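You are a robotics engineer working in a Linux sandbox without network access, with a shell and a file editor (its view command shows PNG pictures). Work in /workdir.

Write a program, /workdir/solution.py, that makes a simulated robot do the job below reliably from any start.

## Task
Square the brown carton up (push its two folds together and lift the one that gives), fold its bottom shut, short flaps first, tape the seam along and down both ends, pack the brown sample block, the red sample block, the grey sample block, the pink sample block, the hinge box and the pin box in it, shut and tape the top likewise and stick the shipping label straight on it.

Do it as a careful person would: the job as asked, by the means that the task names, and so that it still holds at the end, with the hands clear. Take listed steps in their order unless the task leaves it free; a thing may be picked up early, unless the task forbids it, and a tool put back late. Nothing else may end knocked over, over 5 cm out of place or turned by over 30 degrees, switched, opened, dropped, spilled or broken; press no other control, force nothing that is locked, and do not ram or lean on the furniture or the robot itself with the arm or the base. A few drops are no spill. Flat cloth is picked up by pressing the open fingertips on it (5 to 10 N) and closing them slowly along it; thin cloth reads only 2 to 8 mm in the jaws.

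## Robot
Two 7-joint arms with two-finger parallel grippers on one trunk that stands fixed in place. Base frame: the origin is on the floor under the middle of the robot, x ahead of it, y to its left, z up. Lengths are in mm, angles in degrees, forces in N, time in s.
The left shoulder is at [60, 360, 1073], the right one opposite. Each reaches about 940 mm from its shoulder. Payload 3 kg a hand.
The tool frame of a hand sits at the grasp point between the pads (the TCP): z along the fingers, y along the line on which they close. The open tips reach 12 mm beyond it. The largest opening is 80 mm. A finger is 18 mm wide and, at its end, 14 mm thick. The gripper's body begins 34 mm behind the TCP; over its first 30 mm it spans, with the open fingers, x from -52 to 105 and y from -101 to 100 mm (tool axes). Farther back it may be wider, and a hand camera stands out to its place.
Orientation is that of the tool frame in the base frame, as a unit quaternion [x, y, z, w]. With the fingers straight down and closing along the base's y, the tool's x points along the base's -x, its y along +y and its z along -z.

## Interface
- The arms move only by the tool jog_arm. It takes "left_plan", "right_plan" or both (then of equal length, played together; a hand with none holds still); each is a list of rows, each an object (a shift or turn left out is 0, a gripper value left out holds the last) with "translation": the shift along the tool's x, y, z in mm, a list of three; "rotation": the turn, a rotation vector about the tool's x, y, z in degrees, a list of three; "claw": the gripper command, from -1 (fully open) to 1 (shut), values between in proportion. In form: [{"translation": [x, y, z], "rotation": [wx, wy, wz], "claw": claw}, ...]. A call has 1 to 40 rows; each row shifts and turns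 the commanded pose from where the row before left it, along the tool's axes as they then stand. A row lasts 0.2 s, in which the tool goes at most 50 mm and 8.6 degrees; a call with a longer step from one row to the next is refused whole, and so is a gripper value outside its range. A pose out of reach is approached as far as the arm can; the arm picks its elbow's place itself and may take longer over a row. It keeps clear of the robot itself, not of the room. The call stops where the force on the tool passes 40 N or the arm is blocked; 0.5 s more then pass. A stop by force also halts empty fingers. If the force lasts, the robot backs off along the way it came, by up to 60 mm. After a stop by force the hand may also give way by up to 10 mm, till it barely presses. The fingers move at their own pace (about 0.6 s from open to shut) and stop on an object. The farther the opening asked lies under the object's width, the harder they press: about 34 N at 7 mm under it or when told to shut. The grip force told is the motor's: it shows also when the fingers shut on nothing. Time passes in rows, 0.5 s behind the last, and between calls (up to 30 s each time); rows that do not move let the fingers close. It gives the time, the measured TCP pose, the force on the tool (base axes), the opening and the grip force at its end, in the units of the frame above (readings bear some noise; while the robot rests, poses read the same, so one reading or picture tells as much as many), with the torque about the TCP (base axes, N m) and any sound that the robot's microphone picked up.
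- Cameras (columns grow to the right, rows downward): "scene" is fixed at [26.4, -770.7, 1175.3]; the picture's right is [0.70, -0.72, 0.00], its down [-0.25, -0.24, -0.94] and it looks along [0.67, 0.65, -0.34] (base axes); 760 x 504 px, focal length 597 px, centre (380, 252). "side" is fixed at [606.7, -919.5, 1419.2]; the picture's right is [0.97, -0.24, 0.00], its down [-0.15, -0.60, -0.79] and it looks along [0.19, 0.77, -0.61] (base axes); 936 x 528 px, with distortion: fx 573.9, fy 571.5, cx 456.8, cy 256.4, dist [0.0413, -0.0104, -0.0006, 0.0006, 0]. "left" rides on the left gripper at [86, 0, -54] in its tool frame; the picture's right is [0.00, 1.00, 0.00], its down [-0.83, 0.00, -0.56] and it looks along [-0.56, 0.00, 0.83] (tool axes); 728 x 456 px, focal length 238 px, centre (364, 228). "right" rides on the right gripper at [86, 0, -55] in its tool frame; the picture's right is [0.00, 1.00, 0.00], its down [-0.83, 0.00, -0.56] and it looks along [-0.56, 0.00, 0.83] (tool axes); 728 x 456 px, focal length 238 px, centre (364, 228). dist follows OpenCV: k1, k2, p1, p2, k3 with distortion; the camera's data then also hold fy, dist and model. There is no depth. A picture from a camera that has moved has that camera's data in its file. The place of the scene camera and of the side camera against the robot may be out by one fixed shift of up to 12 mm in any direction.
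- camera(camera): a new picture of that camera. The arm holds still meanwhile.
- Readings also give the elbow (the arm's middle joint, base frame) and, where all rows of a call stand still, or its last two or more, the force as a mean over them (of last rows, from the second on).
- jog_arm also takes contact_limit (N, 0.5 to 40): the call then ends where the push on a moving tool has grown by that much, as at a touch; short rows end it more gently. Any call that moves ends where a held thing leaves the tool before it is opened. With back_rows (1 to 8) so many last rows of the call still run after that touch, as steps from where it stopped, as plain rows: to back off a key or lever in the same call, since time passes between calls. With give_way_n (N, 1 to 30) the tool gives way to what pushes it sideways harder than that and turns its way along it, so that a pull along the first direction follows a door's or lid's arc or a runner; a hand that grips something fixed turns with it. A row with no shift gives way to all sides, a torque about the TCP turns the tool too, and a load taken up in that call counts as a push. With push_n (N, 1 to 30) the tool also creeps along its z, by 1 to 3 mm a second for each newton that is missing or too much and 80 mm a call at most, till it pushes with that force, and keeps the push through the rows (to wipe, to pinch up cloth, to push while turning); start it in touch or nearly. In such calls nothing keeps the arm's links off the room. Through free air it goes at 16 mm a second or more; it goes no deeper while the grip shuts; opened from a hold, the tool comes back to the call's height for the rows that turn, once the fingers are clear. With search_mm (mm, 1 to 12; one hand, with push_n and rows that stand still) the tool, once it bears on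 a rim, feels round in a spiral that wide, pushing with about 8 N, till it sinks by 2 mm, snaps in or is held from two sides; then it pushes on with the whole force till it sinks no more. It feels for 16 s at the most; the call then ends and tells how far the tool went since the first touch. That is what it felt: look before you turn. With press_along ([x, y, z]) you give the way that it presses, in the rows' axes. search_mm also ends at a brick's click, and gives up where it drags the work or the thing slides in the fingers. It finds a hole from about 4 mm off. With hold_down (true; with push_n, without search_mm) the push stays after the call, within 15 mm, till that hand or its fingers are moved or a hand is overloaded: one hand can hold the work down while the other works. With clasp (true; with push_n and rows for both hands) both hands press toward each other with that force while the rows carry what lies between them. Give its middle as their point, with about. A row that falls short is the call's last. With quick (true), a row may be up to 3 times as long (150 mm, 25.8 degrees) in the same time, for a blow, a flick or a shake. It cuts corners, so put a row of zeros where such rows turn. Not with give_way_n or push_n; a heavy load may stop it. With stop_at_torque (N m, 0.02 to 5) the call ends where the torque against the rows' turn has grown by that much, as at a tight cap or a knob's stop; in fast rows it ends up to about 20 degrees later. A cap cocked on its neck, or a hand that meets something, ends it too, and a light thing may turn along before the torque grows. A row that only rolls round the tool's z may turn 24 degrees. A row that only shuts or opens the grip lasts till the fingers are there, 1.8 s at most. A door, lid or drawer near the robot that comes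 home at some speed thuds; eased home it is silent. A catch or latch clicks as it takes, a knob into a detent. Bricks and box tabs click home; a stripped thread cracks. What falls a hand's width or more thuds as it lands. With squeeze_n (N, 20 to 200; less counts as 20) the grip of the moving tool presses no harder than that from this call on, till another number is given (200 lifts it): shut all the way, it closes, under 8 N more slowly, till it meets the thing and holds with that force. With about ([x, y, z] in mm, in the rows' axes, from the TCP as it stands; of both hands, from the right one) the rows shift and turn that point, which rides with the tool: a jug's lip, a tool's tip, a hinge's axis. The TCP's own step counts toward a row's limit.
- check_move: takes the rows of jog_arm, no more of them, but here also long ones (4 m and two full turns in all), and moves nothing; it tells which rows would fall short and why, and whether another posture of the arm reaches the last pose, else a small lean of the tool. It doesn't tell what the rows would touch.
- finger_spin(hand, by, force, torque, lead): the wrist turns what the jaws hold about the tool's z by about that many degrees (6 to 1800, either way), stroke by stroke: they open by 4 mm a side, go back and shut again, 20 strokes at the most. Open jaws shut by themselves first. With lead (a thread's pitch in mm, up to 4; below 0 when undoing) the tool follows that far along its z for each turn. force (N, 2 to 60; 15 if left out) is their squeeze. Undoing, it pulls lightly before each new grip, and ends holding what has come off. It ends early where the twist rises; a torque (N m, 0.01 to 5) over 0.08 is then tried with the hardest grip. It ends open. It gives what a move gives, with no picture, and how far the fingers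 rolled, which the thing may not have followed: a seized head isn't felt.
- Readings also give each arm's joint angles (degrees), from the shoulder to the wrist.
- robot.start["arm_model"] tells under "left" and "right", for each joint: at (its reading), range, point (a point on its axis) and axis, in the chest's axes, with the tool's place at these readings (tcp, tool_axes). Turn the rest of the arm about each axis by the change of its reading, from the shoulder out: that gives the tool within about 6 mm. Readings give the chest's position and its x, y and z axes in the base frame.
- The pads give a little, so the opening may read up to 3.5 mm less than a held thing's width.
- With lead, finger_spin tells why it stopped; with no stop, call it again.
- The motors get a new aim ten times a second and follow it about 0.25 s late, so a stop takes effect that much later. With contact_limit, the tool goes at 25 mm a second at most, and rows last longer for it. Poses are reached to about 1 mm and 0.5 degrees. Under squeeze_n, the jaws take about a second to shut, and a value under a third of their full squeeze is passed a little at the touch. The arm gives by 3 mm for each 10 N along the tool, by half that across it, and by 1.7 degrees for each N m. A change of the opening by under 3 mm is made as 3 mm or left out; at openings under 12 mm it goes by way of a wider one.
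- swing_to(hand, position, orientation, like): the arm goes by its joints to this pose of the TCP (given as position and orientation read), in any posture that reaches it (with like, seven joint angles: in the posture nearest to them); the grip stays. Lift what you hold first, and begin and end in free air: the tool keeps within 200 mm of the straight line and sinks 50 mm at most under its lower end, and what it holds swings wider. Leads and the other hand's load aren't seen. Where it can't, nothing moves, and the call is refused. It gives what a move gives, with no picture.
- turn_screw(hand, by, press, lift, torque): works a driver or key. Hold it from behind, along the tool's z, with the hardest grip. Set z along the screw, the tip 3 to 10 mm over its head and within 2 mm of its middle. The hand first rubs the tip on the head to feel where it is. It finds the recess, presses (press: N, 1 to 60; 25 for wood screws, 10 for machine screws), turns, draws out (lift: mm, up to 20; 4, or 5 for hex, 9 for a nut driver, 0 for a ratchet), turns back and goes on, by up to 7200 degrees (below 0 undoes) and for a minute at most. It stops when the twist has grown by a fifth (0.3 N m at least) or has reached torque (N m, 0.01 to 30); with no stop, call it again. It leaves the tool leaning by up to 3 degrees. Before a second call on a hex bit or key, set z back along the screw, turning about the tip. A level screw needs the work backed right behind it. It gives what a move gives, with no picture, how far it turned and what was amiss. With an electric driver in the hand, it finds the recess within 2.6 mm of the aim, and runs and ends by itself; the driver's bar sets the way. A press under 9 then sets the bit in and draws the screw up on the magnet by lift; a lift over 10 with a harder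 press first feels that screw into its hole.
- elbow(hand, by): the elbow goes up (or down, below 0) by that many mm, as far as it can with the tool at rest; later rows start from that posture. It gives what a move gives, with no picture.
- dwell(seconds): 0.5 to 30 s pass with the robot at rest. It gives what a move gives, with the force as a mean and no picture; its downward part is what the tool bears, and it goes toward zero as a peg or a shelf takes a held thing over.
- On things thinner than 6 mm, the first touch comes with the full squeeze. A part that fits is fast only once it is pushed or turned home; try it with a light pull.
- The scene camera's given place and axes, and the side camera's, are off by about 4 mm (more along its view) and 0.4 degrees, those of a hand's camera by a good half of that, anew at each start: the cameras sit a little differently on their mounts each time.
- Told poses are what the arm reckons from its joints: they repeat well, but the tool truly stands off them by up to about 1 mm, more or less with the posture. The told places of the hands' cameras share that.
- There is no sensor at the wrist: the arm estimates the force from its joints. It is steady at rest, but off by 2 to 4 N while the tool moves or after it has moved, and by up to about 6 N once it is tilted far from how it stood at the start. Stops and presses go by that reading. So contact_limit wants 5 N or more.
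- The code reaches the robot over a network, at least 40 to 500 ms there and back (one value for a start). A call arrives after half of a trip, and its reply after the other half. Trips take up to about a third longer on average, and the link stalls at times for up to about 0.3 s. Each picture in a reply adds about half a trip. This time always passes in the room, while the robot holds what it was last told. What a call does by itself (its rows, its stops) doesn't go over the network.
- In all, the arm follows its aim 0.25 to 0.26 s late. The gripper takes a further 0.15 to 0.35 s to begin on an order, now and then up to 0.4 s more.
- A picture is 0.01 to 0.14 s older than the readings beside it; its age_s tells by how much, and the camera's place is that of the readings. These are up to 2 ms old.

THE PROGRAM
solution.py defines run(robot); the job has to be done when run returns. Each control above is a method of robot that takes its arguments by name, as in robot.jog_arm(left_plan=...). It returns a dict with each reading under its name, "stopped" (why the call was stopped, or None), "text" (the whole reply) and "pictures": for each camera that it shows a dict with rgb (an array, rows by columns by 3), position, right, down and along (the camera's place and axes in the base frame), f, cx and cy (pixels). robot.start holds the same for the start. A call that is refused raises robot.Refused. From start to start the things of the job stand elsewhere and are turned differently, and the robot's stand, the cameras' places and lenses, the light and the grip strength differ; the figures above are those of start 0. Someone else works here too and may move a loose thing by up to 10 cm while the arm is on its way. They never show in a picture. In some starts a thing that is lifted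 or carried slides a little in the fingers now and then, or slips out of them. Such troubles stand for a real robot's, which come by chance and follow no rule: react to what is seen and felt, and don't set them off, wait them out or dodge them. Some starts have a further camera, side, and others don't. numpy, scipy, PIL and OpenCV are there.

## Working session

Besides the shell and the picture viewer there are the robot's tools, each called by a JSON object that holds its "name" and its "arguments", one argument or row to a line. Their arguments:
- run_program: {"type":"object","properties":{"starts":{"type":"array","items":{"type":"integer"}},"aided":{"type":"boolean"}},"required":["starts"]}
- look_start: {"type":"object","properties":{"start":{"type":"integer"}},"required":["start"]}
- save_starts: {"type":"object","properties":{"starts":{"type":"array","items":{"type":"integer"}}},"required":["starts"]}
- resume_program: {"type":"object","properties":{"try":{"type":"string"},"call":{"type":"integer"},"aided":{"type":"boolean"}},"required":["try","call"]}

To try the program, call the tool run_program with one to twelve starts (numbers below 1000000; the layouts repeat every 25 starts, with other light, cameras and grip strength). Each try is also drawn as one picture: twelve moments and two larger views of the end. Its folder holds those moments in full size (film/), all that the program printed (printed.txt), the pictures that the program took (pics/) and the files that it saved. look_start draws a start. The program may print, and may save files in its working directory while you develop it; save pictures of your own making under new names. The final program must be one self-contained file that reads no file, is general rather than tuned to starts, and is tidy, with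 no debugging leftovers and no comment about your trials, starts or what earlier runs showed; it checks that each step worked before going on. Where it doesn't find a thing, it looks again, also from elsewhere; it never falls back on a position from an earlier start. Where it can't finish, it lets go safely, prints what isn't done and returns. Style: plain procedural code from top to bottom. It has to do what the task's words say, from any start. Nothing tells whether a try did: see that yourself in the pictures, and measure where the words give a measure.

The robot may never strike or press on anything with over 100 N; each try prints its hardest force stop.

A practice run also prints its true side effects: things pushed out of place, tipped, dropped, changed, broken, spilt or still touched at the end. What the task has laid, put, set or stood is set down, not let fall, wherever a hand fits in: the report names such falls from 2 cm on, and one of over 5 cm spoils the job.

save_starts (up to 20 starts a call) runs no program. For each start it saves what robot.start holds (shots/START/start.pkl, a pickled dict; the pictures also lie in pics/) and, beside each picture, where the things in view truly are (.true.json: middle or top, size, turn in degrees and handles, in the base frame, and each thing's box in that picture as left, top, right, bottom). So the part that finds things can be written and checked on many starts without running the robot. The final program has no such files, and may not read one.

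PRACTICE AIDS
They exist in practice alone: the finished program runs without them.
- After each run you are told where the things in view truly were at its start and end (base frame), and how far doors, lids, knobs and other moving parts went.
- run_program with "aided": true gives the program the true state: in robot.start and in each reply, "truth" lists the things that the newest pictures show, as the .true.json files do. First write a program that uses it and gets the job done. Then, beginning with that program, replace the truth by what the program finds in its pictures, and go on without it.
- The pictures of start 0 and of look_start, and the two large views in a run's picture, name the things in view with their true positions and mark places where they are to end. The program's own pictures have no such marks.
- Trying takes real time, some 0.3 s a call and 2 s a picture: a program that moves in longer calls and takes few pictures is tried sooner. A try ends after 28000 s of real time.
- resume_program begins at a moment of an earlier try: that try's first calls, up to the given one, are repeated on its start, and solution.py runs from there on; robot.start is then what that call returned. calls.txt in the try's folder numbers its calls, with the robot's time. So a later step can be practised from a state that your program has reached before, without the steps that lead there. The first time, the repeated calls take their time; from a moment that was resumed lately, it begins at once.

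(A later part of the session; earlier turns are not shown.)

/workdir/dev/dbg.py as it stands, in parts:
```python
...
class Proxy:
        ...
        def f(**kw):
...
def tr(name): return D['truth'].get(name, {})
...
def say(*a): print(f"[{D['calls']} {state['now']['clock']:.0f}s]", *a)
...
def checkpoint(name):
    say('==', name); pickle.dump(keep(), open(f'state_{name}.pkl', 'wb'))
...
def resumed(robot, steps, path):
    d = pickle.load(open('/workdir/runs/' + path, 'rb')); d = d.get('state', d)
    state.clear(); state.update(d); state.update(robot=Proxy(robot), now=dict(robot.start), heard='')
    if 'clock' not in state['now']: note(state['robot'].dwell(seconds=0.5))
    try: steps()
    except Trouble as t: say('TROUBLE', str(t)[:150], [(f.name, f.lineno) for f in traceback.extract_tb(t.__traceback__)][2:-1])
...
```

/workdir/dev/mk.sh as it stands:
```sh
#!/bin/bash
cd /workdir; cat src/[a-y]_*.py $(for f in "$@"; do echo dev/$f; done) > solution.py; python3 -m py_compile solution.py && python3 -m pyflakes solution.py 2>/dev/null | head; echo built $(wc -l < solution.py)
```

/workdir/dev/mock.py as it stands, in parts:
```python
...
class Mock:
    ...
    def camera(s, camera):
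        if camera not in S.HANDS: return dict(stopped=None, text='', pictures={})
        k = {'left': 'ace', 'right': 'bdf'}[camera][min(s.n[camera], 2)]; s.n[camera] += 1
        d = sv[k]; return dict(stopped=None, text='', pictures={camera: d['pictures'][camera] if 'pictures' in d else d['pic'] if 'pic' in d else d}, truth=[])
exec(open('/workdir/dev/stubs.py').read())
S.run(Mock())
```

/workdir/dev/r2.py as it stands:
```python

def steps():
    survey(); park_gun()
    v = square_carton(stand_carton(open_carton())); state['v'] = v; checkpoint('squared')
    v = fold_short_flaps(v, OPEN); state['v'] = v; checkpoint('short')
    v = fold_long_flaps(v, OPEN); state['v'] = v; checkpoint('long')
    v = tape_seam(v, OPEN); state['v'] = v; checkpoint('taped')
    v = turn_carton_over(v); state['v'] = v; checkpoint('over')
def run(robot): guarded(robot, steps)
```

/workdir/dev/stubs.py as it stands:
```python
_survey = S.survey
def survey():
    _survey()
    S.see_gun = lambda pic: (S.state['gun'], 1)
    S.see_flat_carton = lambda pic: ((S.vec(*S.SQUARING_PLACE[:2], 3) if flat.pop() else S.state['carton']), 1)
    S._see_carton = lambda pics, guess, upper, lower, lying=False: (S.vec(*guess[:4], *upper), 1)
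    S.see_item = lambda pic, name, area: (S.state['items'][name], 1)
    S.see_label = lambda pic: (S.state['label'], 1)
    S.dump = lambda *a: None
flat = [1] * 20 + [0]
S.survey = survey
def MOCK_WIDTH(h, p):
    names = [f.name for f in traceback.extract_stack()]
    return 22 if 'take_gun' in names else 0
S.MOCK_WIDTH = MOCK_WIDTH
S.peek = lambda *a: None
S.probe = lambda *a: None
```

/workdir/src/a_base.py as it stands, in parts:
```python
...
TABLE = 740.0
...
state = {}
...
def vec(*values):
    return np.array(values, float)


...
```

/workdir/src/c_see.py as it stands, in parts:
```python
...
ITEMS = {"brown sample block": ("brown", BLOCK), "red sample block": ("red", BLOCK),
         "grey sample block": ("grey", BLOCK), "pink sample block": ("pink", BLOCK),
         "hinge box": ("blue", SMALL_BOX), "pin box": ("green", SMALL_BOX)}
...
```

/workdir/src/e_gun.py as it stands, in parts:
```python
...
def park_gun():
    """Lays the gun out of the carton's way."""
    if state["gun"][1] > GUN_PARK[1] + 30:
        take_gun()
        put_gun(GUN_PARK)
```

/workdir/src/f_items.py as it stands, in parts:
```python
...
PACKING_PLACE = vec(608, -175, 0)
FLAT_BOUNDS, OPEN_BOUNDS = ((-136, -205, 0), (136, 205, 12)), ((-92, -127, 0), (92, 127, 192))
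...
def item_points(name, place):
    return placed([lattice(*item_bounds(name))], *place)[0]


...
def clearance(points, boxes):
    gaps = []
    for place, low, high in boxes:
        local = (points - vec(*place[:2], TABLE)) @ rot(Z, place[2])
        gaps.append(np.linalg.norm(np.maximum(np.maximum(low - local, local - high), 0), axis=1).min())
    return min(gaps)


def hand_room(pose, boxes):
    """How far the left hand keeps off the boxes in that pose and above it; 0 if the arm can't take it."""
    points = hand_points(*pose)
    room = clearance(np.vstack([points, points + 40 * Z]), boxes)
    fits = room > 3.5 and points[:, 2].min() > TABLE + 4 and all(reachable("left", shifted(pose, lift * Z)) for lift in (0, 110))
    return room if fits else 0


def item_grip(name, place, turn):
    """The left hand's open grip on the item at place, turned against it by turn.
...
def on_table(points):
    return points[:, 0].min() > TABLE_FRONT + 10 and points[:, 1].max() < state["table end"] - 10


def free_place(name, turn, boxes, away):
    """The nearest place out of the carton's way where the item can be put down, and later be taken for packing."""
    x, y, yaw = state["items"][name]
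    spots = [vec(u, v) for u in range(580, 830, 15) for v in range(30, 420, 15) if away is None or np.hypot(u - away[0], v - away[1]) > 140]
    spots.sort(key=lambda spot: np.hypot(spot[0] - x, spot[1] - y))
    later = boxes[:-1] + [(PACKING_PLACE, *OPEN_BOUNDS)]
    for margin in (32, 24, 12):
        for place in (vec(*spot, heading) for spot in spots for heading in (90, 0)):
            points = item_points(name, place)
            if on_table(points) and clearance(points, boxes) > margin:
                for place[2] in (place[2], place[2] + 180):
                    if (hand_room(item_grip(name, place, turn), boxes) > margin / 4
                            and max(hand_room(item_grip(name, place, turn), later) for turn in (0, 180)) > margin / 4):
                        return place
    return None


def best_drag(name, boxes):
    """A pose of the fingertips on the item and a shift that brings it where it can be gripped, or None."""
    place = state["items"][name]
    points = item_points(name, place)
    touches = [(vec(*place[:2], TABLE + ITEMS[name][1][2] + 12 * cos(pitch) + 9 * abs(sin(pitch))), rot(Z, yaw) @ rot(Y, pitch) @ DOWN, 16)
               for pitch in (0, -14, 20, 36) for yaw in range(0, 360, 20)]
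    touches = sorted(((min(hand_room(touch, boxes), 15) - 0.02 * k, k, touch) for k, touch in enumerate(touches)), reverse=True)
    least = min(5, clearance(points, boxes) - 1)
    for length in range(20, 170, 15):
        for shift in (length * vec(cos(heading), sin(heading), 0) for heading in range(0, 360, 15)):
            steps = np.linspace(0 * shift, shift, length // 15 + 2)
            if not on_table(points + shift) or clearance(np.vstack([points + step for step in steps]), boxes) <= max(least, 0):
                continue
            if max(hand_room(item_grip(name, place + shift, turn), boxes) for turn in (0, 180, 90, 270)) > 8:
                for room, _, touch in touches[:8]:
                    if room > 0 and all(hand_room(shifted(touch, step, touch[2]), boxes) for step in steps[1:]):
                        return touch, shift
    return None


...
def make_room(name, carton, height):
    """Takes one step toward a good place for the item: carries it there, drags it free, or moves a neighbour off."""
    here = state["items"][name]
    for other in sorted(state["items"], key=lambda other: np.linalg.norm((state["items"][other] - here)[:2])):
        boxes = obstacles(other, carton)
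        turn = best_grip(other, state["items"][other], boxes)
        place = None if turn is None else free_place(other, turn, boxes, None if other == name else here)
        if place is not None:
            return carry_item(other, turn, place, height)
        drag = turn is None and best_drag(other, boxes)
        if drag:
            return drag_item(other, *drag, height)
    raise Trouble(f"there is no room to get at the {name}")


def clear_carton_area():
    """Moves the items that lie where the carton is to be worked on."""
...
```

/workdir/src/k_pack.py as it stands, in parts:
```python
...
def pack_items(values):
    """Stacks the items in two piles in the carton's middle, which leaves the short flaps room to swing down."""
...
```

```bash
cd /workdir; OMP_NUM_THREADS=1 python3 dev/t11.py "range(1,7)"; python3 - <<'E'
def sub(p,a,b):
    s=open(p).read(); assert a in s,(p,a); open(p,'w').write(s.replace(a,b))
sub('/workdir/dev/r2.py',"survey(); park_gun()","survey(); clear_carton_area(); park_gun()")
sub('/workdir/dev/r2.py',"checkpoint('over')\n","checkpoint('over')\n    v = pack_items(v); state['v'] = v; checkpoint('packed')\n")
sub('/workdir/dev/stubs.py',"    return 22 if 'take_gun' in names else 0","""    f = sys._getframe()
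    while f and f.f_code.co_name != 'take_item': f = f.f_back
    if f: return S.ITEMS[f.f_locals['name']][1][0 if f.f_locals['turn'] % 180 else 1]
    return 22 if 'take_gun' in names else 0""")
sub('/workdir/dev/stubs.py',"(S.state['items'][name], 1)","(S.state['items'][name].copy(), 1)")
E
cat > dev/x1.py <<'E'

def peek(tag):
    state['robot'].camera(camera='left'); r = state['robot'].camera(camera='right')
    say(tag, [(t['name'][:3], (np.array(t['centre']) - (*state['v'][:2], TABLE)).round().tolist(), t['yaw'], t['tilt']) for t in r['truth'] if 'carton' not in t['name'] and 'centre' in t and abs(t['centre'][1] + 175) < 120 and t['centre'][0] < 700], tr('brown carton')['centre'])
def steps():
    state['v'] = pack_items(state['v']); checkpoint('packed')
def run(robot): resumed(robot, steps, '054_start5/state_over.pkl')
E
bash dev/mk.sh dbg.py r2.py && python3 dev/mock.py 13 | grep -v carton | tail -n +9; bash dev/mk.sh dbg.py x1.py
```

```text
23.3 17s red D17,10p20 red 0>820,255 grey0>625,90 grey0>625,90 grey0>625,90 grey0>625,90 grey0>625,90 grey0>625,90 grey0>625,90 grey0>625,90 grey0>625,90 grey0>625,90 grey0>625,90 grey0>625,90 grey0>625,90 grey0>625,90 !!the table could not be cleared for the carton{'brow': [725.0, -17.0, 83.0], 'red ': [820.0, 255.0, 90.0], 'grey': [625.0, 90.0, 0.0], 'pink': [736.0, 213.0, 96.0], 'hing': [631.0, 192.0, 64.0], 'pin ': [851.0, 168.0, 35.0]}
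11.4 20s red 270>595,150 pinkD-17,-10p14 pink90>655,240 | pin 180>730,60 pin 180>730,60 pin 180>730,60 pin 180>730,60 pin 180>730,60 pin 180>730,60 pin 180>730,60 pin 180>730,60 pin 180>730,60 pin 180>730,60 !!the brown sample block could not be picked up{'brow': [878.0, 83.0, 92.0], 'red ': [595.0, 150.0, 0.0], 'grey': [622.0, 47.0, 136.0], 'pink': [655.0, 240.0, 0.0], 'hing': [756.0, 193.0, 47.0], 'pin ': [730.0, 60.0, 90.0]}
moves 3.8733333333333335 max time 20
built 1309
[125 273s] == taped
   WARN ('tumble', 1188) left limit [  34.   98.  -87. -108.  -53.  180.   16.] at [640. -73. 936.]
   WARN ('tumble', 1189) left limit [  33.   99.  -86. -107.  -54.  179.   18.] at [640. -77. 921.]
   WARN ('tumble', 1191) left limit [  29.   98.  -82. -101.  -64.  173.   28.] at [640. -94. 876.]
[151 331s] == over
[268 514s] == packed
built 1306
```

```bash
cd /workdir && python3 - <<'E'
p='/workdir/src/f_items.py'; s=open(p).read()
i=s.index('def free_place'); j=s.index('def best_drag')
s=s[:i]+'''def free_place(name, turn, boxes, keep_off=None):
    """The nearest place out of the carton's way where the item can be put down and, if possible, be taken for packing."""
    here = state["items"][name][:2]
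    spots = [vec(x, y) for x in range(580, 830, 15) for y in range(30, 420, 15)]
    spots = sorted((spot for spot in spots if np.linalg.norm(spot - here) > 10), key=lambda spot: np.linalg.norm(spot - here))
    if keep_off is not None:
        spots = [spot for spot in spots if np.linalg.norm(spot - keep_off) > max(140, np.linalg.norm(here - keep_off) + 40)]
    later = boxes[:-1] + [(PACKING_PLACE, *OPEN_BOUNDS)]
    for margin, room in ((32, 8), (24, 6), (12, 3), (8, -1)):
        for place in (vec(*spot, yaw) for spot in spots for yaw in (90, 0, 270, 180)):
            points = item_points(name, place)
            if (on_table(points) and clearance(points, boxes) > margin and hand_room(item_grip(name, place, turn), boxes) > margin / 4
                    and max(hand_room(item_grip(name, place, turn), later) for turn in (0, 180)) > room):
                return place
    return None


'''+s[j:]
s=s.replace('''    here = state["items"][name]
    for other in sorted(state["items"], key=lambda other: np.linalg.norm((state["items"][other] - here)[:2])):''','''    here = state["items"][name][:2]
    for other in sorted(state["items"], key=lambda other: np.linalg.norm(state["items"][other][:2] - here)):''')
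open(p,'w').write(s)
E
bash dev/mk.sh dbg.py r2.py; OMP_NUM_THREADS=1 python3 dev/t11.py "range(1,7)"; bash dev/mk.sh dbg.py x1.py
```

```text
built 1309
23.3 13s red D17,10p20 red 0>820,255 grey0>580,90 grey0>580,255 pin D-14,14p14 hing0>655,255 pink0>730,255 !!there is no room to get at the brown sample block{'brow': [725.0, -17.0, 83.0], 'red ': [820.0, 255.0, 90.0], 'grey': [580.0, 255.0, 270.0], 'pink': [730.0, 255.0, 0.0], 'hing': [655.0, 255.0, 90.0], 'pin ': [837.0, 182.0, 35.0]}
11.4 31s red 270>595,150 pinkD-17,-10p14 pink90>655,240 | pin 180>700,105 hing180>745,240 grey180>580,45 pin 0>655,60 pink180>625,270 hing0>715,270 greyD10,17p0 pin 90>640,210 pin 90>595,210 pinkD-35,0p0 !!the brown sample block could not be picked up{'brow': [878.0, 83.0, 92.0], 'red ': [595.0, 150.0, 0.0], 'grey': [590.0, 62.0, 90.0], 'pink': [590.0, 270.0, 0.0], 'hing': [715.0, 270.0, 0.0], 'pin ': [595.0, 210.0, 0.0]}
moves 3.8133333333333335 max time 31
built 1306
```

{"name": "resume_program", "arguments": {
  "try": "054_start5",
  "call": 179,
  "aided": true
}}

```text
start 5: the program ran to its end; ended at 375 s after 14 calls; force stops 0; side effects: sp brown is still touched; sp carton back top is still touched; picture: runs/055_start5/film.png
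truly, at the start (base frame, mm): brown carton middle [737.0, -156.0, 742.0], turned -99.0 degrees; sample block middle [624.0, 94.0, 751.0], turned -86.0 degrees; brown carton inside top [693.0, -149.0, 828.0], turned -99.0 degrees; sample block middle [572.0, 218.0, 751.0], turned 78.0 degrees; sample block middle [877.0, 221.0, 751.0], turned -134.0 degrees; sample block middle [748.0, 270.0, 751.0], turned 76.0 degrees; hinge box middle [737.0, 92.0, 756.0], turned 106.0 degrees; pin box middle [665.0, 251.0, 756.0], turned -68.0 degrees; shipping label middle [907.0, 81.0, 815.0], turned -111.0 degrees; brown carton back bottom flap middle [618.0, -310.0, 752.0], turned to 0.0 degrees (shut 90.0, open 0.0); brown carton front bottom flap middle [644.0, -142.0, 742.0], turned to 0.0 degrees (shut 90.0, open 0.0); brown carton left bottom flap middle [653.0, -108.0, 749.0], turned to 0.0 degrees (shut 90.0, open 0.0); brown carton back wall middle [711.0, -324.0, 752.0], turned to 178.0 degrees (shut 90.0, open 0.0); brown carton right bottom flap middle [617.0, -345.0, 745.0], turned to -0.0 degrees (shut 90.0, open 0.0); brown carton left wall middle [742.0, -121.0, 749.0], turned to 2.0 degrees (shut 90.0, open 0.0); brown carton right wall middle [706.0, -359.0, 745.0], turned to 2.0 degrees (shut 90.0, open 0.0)
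truly, at the end (base frame, mm): brown carton middle [696.0, -174.0, 792.0], turned -90.0 degrees; sample block middle [655.0, -180.0, 766.0], turned 1.0 degrees; sample block middle [572.0, 218.0, 751.0], turned 78.0 degrees; sample block middle [877.0, 221.0, 751.0], turned -134.0 degrees; sample block middle [748.0, 270.0, 751.0], turned 76.0 degrees; hinge box middle [737.0, 92.0, 756.0], turned 106.0 degrees; pin box middle [665.0, 251.0, 756.0], turned -68.0 degrees; shipping label middle [907.0, 81.0, 815.0], turned -111.0 degrees; brown carton front bottom flap middle [653.0, -174.0, 742.0], turned to 90.2 degrees (shut 90.0, open 0.0); brown carton right bottom flap middle [608.0, -256.0, 746.0], turned to 90.0 degrees (shut 90.0, open 0.0); brown carton back wall middle [523.0, -180.0, 792.0], turned to 92.2 degrees (shut 90.0, open 0.0); brown carton right wall middle [609.0, -299.0, 792.0], turned to 87.8 degrees (shut 90.0, open 0.0); brown carton front top flap middle [696.0, -174.0, 886.0], turned to 0.2 degrees (shut 90.0, open 0.0); brown carton left wall middle [610.0, -55.0, 792.0], turned to 87.8 degrees (shut 90.0, open 0.0); brown carton back top flap middle [523.0, -180.0, 886.0], turned to 0.5 degrees (shut 90.0, open 0.0); brown carton right top flap middle [609.0, -299.0, 882.0], turned to 0.5 degrees (shut 90.0, open 0.0)
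truly, parts that move: brown carton back bottom flap turns from 90 (shut) to 0 (open) degrees: 0 at the start, 0 to 90.3 on the way, 90.2 at the end; brown carton front bottom flap turns from 90 (shut) to 0 (open) degrees: 0 at the start, 0 to 90.3 on the way, 90.2 at the end; brown carton left bottom flap turns from 90 (shut) to 0 (open) degrees: 0 at the start, 0 to 91.3 on the way, 90 at the end; brown carton back wall turns from 90 (shut) to 0 (open) degrees: 178 at the start, 92.2 to 178 on the way, 92.2 at the end; brown carton right bottom flap turns from 90 (shut) to 0 (open) degrees: -0 at the start, -0 to 91.1 on the way, 90 at the end; brown carton left wall turns from 90 (shut) to 0 (open) degrees: 2 at the start, 2 to 87.8 on the way, 87.8 at the end; brown carton right wall turns from 90 (shut) to 0 (open) degrees: 2 at the start, 2 to 87.8 on the way, 87.8 at the end; brown carton left top flap turns from 90 (shut) to 0 (open) degrees: -0.2 at the start, -0.2 to -0.2 on the way, -0.2 at the end
  ! set_item_down ['the left forearm leant on something, up to 42 N']
[14 375s] TROUBLE stopped in row 5 (left hand): the arm was blocked (forearm on something outside); the commanded pose is now the measured one [('pack_items', 1228), ('set_item_down', 824)]
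```

```bash
cd /workdir && ls && wc -l src/*.py dev/*.py
```

```text
__pycache__
dev
pics
runs
shots
solution.py
src
start0
tmp
    71 src/a_base.py
   208 src/b_arm.py
   279 src/c_see.py
    48 src/d_survey.py
    49 src/e_gun.py
   213 src/f_items.py
   118 src/g_square.py
    77 src/h_flaps.py
    79 src/i_tape.py
    63 src/j_turn.py
    27 src/k_pack.py
    14 dev/cam.py
    67 dev/dbg.py
    16 dev/e1.py
    21 dev/e10.py
    21 dev/e11.py
     8 dev/e12.py
    14 dev/e13.py
    25 dev/e2.py
    31 dev/e3.py
    36 dev/e4.py
    52 dev/e5.py
    30 dev/e6.py
    20 dev/e7.py
    13 dev/e8.py
    31 dev/e9.py
    39 dev/f1.py
    26 dev/geo.py
    36 dev/gunk.py
   114 dev/kin.py
   119 dev/kin0.py
    27 dev/lay.py
   151 dev/lib0.py
    51 dev/mock.py
    16 dev/mont.py
    15 dev/r1.py
    10 dev/r2.py
    20 dev/stubs.py
     7 dev/t1.py
    19 dev/t10.py
    29 dev/t11.py
    29 dev/t11b.py
    13 dev/t2.py
    13 dev/t3.py
    18 dev/t4.py
    26 dev/t5.py
    30 dev/t6.py
    11 dev/t7.py
    35 dev/t8.py
    21 dev/t9.py
    13 dev/v1.py
    23 dev/v2.py
    20 dev/v3.py
    17 dev/v4.py
    16 dev/v5.py
     8 dev/v6.py
    22 dev/v7.py
    32 dev/v8.py
    15 dev/v9.py
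     7 dev/x1.py
  2679 total
```

```bash
cd /workdir && cat src/a_base.py src/b_arm.py
```

```text
"""Erects a flat carton, tapes its bottom, packs it, tapes its top and labels it.

Lengths are in mm, angles in degrees. A pose is a pair (position, rotation matrix) in the base frame.
"""
import re

import cv2
import numpy as np
from scipy.spatial.transform import Rotation

X, Y, Z = np.eye(3)
DOWN = np.diag([-1.0, 1.0, -1.0])
HANDS = ("left", "right")
SIDE = {"left": 1, "right": -1}

TABLE = 740.0
TABLE_FRONT = 535.0

state = {}


class Trouble(Exception):
    """A step that could not be done."""


# ---------------------------------------------------------------- geometry

def vec(*values):
    return np.array(values, float)


def unit(v):
    return np.asarray(v, float) / np.linalg.norm(v)


def sin(angle):
    return np.sin(np.radians(angle))


def cos(angle):
    return np.cos(np.radians(angle))


def wrap(angle, period=360):
    return (angle + period / 2) % period - period / 2


def rot(axis, angle):
    return Rotation.from_rotvec(unit(axis) * np.radians(angle)).as_matrix()


def tool(z, x):
    """The rotation of a hand whose fingers point along z and whose camera stands out toward x."""
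    z = unit(z)
    x = unit(x - z * np.dot(x, z))
    return np.column_stack([x, np.cross(z, x), z])


def cuboid(low, high):
    return np.array([[x, y, z] for x in (low[0], high[0]) for y in (low[1], high[1]) for z in (low[2], high[2])], float)


def disc(centre, radius):
    angles = np.arange(0, 360, 12)
    return np.asarray(centre, float) + radius * np.column_stack([cos(angles), sin(angles), 0 * angles])


def placed(parts, x, y, yaw, z=TABLE):
    turn = rot(Z, yaw)
    return [part @ turn.T + vec(x, y, z) for part in parts]


# ---------------------------------------------------------------- the arms

LINKS = ((0, 333, 0), (0, 0, -90), (0, 316, 90), (82.5, 0, 90), (-82.5, 384, -90), (0, 0, 90), (88, 0, 90))
LOWEST = vec(-164, -99, -164, -174, -164, 1, -164)
HIGHEST = vec(164, 99, 164, -6, 164, 213, 164)
REST = {"left": (vec(560, 150, 1100), DOWN), "right": (vec(540, -600, 1100), DOWN)}


def shoulder(hand):
    return vec(60, 360 * SIDE[hand], 1073)


def link_angles(hand, readings):
    s = -SIDE[hand]
    return vec(s, 1, s, -1, s, -1, s) * readings + vec(0, 0, 0, 0, 0, 180, 45 * s)


def tool_pose(hand, angles):
    position, turn = shoulder(hand) - 333 * Z, np.eye(3)
    for (offset, length, twist), angle in zip(LINKS, angles):
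        position = position + offset * turn[:, 0]
        turn = turn @ rot(X, twist) @ rot(Z, angle)
        position = position + length * turn[:, 2]
    return position + 207 * turn[:, 2], turn @ rot(Z, 180 + 45 * SIDE[hand])


def postures(hand, pose):
    """All sets of link angles that reach the pose, for every second degree of the last joint."""
    def back(turn, angles):
        return turn @ Rotation.from_rotvec(-np.nan_to_num(angles)[:, None] * Z).as_matrix()

    position, turn = pose[:2]
    quarter = rot(X, 90)
    q7 = np.radians(np.arange(-164, 165, 2))
    link6 = back(turn @ rot(Z, -180 - 45 * SIDE[hand]), q7) @ quarter.T
    span = shoulder(hand) - (position - 207 * turn[:, 2] - 88 * link6[:, :, 0])
    span6 = np.einsum("nji,nj->ni", link6, span)
    upper, lower = np.hypot(316, 82.5), np.hypot(384, 82.5)
    found = []
    with np.errstate(invalid="ignore"):
        q4 = np.arccos((upper ** 2 + lower ** 2 - (span ** 2).sum(1)) / (2 * upper * lower))
        q4 += np.arctan2(316, 82.5) + np.arctan2(384, 82.5) - 2 * np.pi
        across = 82.5 - 82.5 * np.cos(q4) - 316 * np.sin(q4)
        bend = np.arccos((82.5 * np.sin(q4) - 316 * np.cos(q4) - 384) / np.hypot(span6[:, 0], span6[:, 1]))
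        for wrist in (1, -1):
            q6 = (np.arctan2(span6[:, 0], span6[:, 1]) + wrist * bend) % (2 * np.pi)
            link5 = back(link6, q6) @ quarter.T
            span5 = np.einsum("nji,nj->ni", link5, span)
            q5 = np.arctan2(-span5[:, 1] / across, span5[:, 0] / across)
            link3 = back(back(link5, q5) @ quarter, q4) @ quarter.T
            for k in (1, -1):
                q1 = np.arctan2(k * link3[:, 1, 2], k * link3[:, 0, 2])
                q2 = k * np.arccos(np.clip(link3[:, 2, 2], -1, 1))
                q3 = np.arctan2(k * link3[:, 2, 1], -k * link3[:, 2, 0])
                found.append(np.degrees(np.column_stack([q1, q2, q3, q4, q5, q6, q7])))
        found = np.vstack(found)
        return found[((found > LOWEST) & (found < HIGHEST)).all(1)]


def joint_room(angles):
    return np.minimum(angles - LOWEST, HIGHEST - angles)


def reachable(hand, pose):
    """Whether the arm gets there elbow up, with room left in all its joints."""
    found = postures(hand, pose)
    return bool(((joint_room(found).min(1) > 14) & (np.abs(found[:, 2]) < 50) & (np.abs(found[:, 4]) < 90)).any())


def note(reply):
    state["now"].update(reply)
    state["heard"] += " ".join(re.findall(r"heard: (.*)", reply["text"])) + " "
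    return reply


def measured(hand):
    now = state["now"]
    return np.array(now[hand + "_position"], float), Rotation.from_quat(now[hand + "_orientation"]).as_matrix()


def opening(hand):
    return state["now"][hand + "_opening"]


def aim(hand):
    """The pose that the hand was last told to take."""
    return state[hand, "aim"]


def shifted(pose, shift, *width):
    return (pose[0] + shift, pose[1], *width)


def rows_to(start, goal, steps):
    spin = Rotation.from_matrix(start[1].T @ goal[1]).as_rotvec() / steps
    rows = []
    for k in range(steps):
        turn = start[1] @ Rotation.from_rotvec(spin * k).as_matrix()
        rows.append({"translation": (turn.T @ (goal[0] - start[0]) / steps).tolist(), "rotation": np.degrees(spin).tolist()})
        if len(goal) > 2:
            rows[-1]["claw"] = float(np.clip(1 - goal[2] / 40, -1, 1))
    return rows


def move(left=None, right=None, speed=200, turn=40, **options):
    """Leads the hands in step through waypoints (position, rotation[, opening]).

    Gives True if a touch under contact_limit ended the move; any other stop is a Trouble.
    """
    paths = {hand: path if isinstance(path, list) else [path] for hand, path in zip(HANDS, (left, right)) if path}
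    count = max(len(path) for path in paths.values())
    paths = {hand: path + path[-1:] * (count - len(path)) for hand, path in paths.items()}
    first = 0
    for _ in range(8):
        rows, waypoint_of_row = {hand: [] for hand in paths}, []
        for i in range(first, count):
            legs = {hand: (path[i - 1] if i > first else aim(hand), path[i]) for hand, path in paths.items()}
            seconds = max(max(np.linalg.norm(b[0] - a[0]) / speed, np.degrees(Rotation.from_matrix(a[1].T @ b[1]).magnitude()) / turn)
                          for a, b in legs.values())
            steps = max(1, int(np.ceil(seconds / 0.2 - 1e-6)))
            waypoint_of_row += [i] * steps
            for hand, (a, b) in legs.items():
                rows[hand] += rows_to(a, b, steps)
        for done in range(0, len(waypoint_of_row), 40):
            reply = note(state["robot"].jog_arm(**{hand + "_plan": rows[hand][done:done + 40] for hand in rows}, **options))
            stop = reply["stopped"] or "".join(re.findall(r".*out of reach.*", reply["text"]))
            if stop:
                break
        else:
            state.update({(hand, "aim"): path[-1][:2] for hand, path in paths.items()})
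            return False
        state.update({(hand, "aim"): measured(hand) for hand in (HANDS if reply["stopped"] else paths)})
        if "as much as was asked" in stop:
            return True
        if "held thing left" not in stop:
            raise Trouble(stop)
        first = waypoint_of_row[min(done + int(re.search(r"row (\d+)", stop).group(1)), len(waypoint_of_row)) - 1]
    raise Trouble("the move was stopped again and again")


def move_both(steps, **options):
    """Like move, for a list of steps that each hold a waypoint for either hand."""
    return move(*([step[hand] for step in steps] for hand in HANDS), **options)


def settle(*hands):
    """Takes the pose of a hand that rests in free air for the one that it was told, which clears errors that add up."""
    note(state["robot"].dwell(seconds=0.5))
    state.update({(hand, "aim"): measured(hand) for hand in hands})


def grip(hand, width, **options):
    move(**{hand: shifted(aim(hand), 0, width)}, **options)


def glide(hand, goal, like=None):
    """Waypoints to goal along which all joints turn evenly, to the posture nearest to the present one or to like."""
    start = link_angles(hand, state["now"][hand + "_joint angles"])
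    found = postures(hand, goal)
    if not len(found):
        raise Trouble(f"the {hand} arm can't reach {np.round(goal[0])}")
    wanted = start if like is None else like
    cost = ((found - wanted) ** 2).sum(1) + 6 * (np.maximum(0, 30 - joint_room(found)) ** 2).sum(1)
    cost += 3 * (found[:, [2, 4]] ** 2).sum(1) * (like is None)
    change = found[cost.argmin()] - start
    steps = int(max(np.abs(change).max() / 7, np.linalg.norm(goal[0] - aim(hand)[0]) / 36)) + 1
    floor = min(goal[0][2], aim(hand)[0][2])
    way = [tool_pose(hand, start + change * k / steps) for k in range(1, steps)]
    return [(np.maximum(position, (-np.inf, -np.inf, floor)), turn, *goal[2:]) for position, turn in way] + [goal]


def travel(left=None, right=None, like=(None, None), **options):
    """Takes the hands through free air."""
    move(*(goal and glide(hand, goal, posture) for hand, goal, posture in zip(HANDS, (left, right), like)), speed=240, turn=42, **options)


def rise(hand, z, **options):
    position, turn = aim(hand)
    if position[2] < z:
        move(**{hand: (vec(*position[:2], z), turn)}, **options)


def facing(eye, target):
    """The pose that puts a hand's camera at eye, looking at target."""
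    along = unit(np.subtract(target, eye))
    right = unit(np.cross(Z, along))
    turn = np.column_stack([right, np.cross(along, right), along]) @ np.array([unit(MOUNT[key]) for key in AXES])
    return eye - turn @ MOUNT["position"], turn


def arm_shape(hand):
    """The fingers, the gripper, the wrist and the forearm, generously."""
    position, turn = measured(hand)
    half = opening(hand) / 2
    parts = [cuboid((-13, s * (half - 4), -36), (13, s * (half + 22), 16)) for s in (1, -1)]
    parts += [cuboid((-36, -105, -108), (36, 105, -30)), cuboid((-56, -26, -100), (109, 26, -30)), cuboid((-60, -60, -290), (60, 60, -100))]
    ball = cuboid((-80, -80, -80), (80, 80, 80))
    return [part @ turn.T + position for part in parts] + [np.vstack([ball + position - 230 * turn[:, 2], ball + state["now"][hand + "_elbow"]])]


def look(hand):
    """A picture from a hand's camera, with the other arm masked out."""
    pic = prepare(note(state["robot"].camera(camera=hand))["pictures"][hand], hand, opening(hand))
    ahead = [part for part in arm_shape(HANDS[hand == "left"]) if ((part - pic["position"]) @ pic["along"]).min() > 10]
    pic["free"] *= silhouette(pic, ahead) == 0
    return pic
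```

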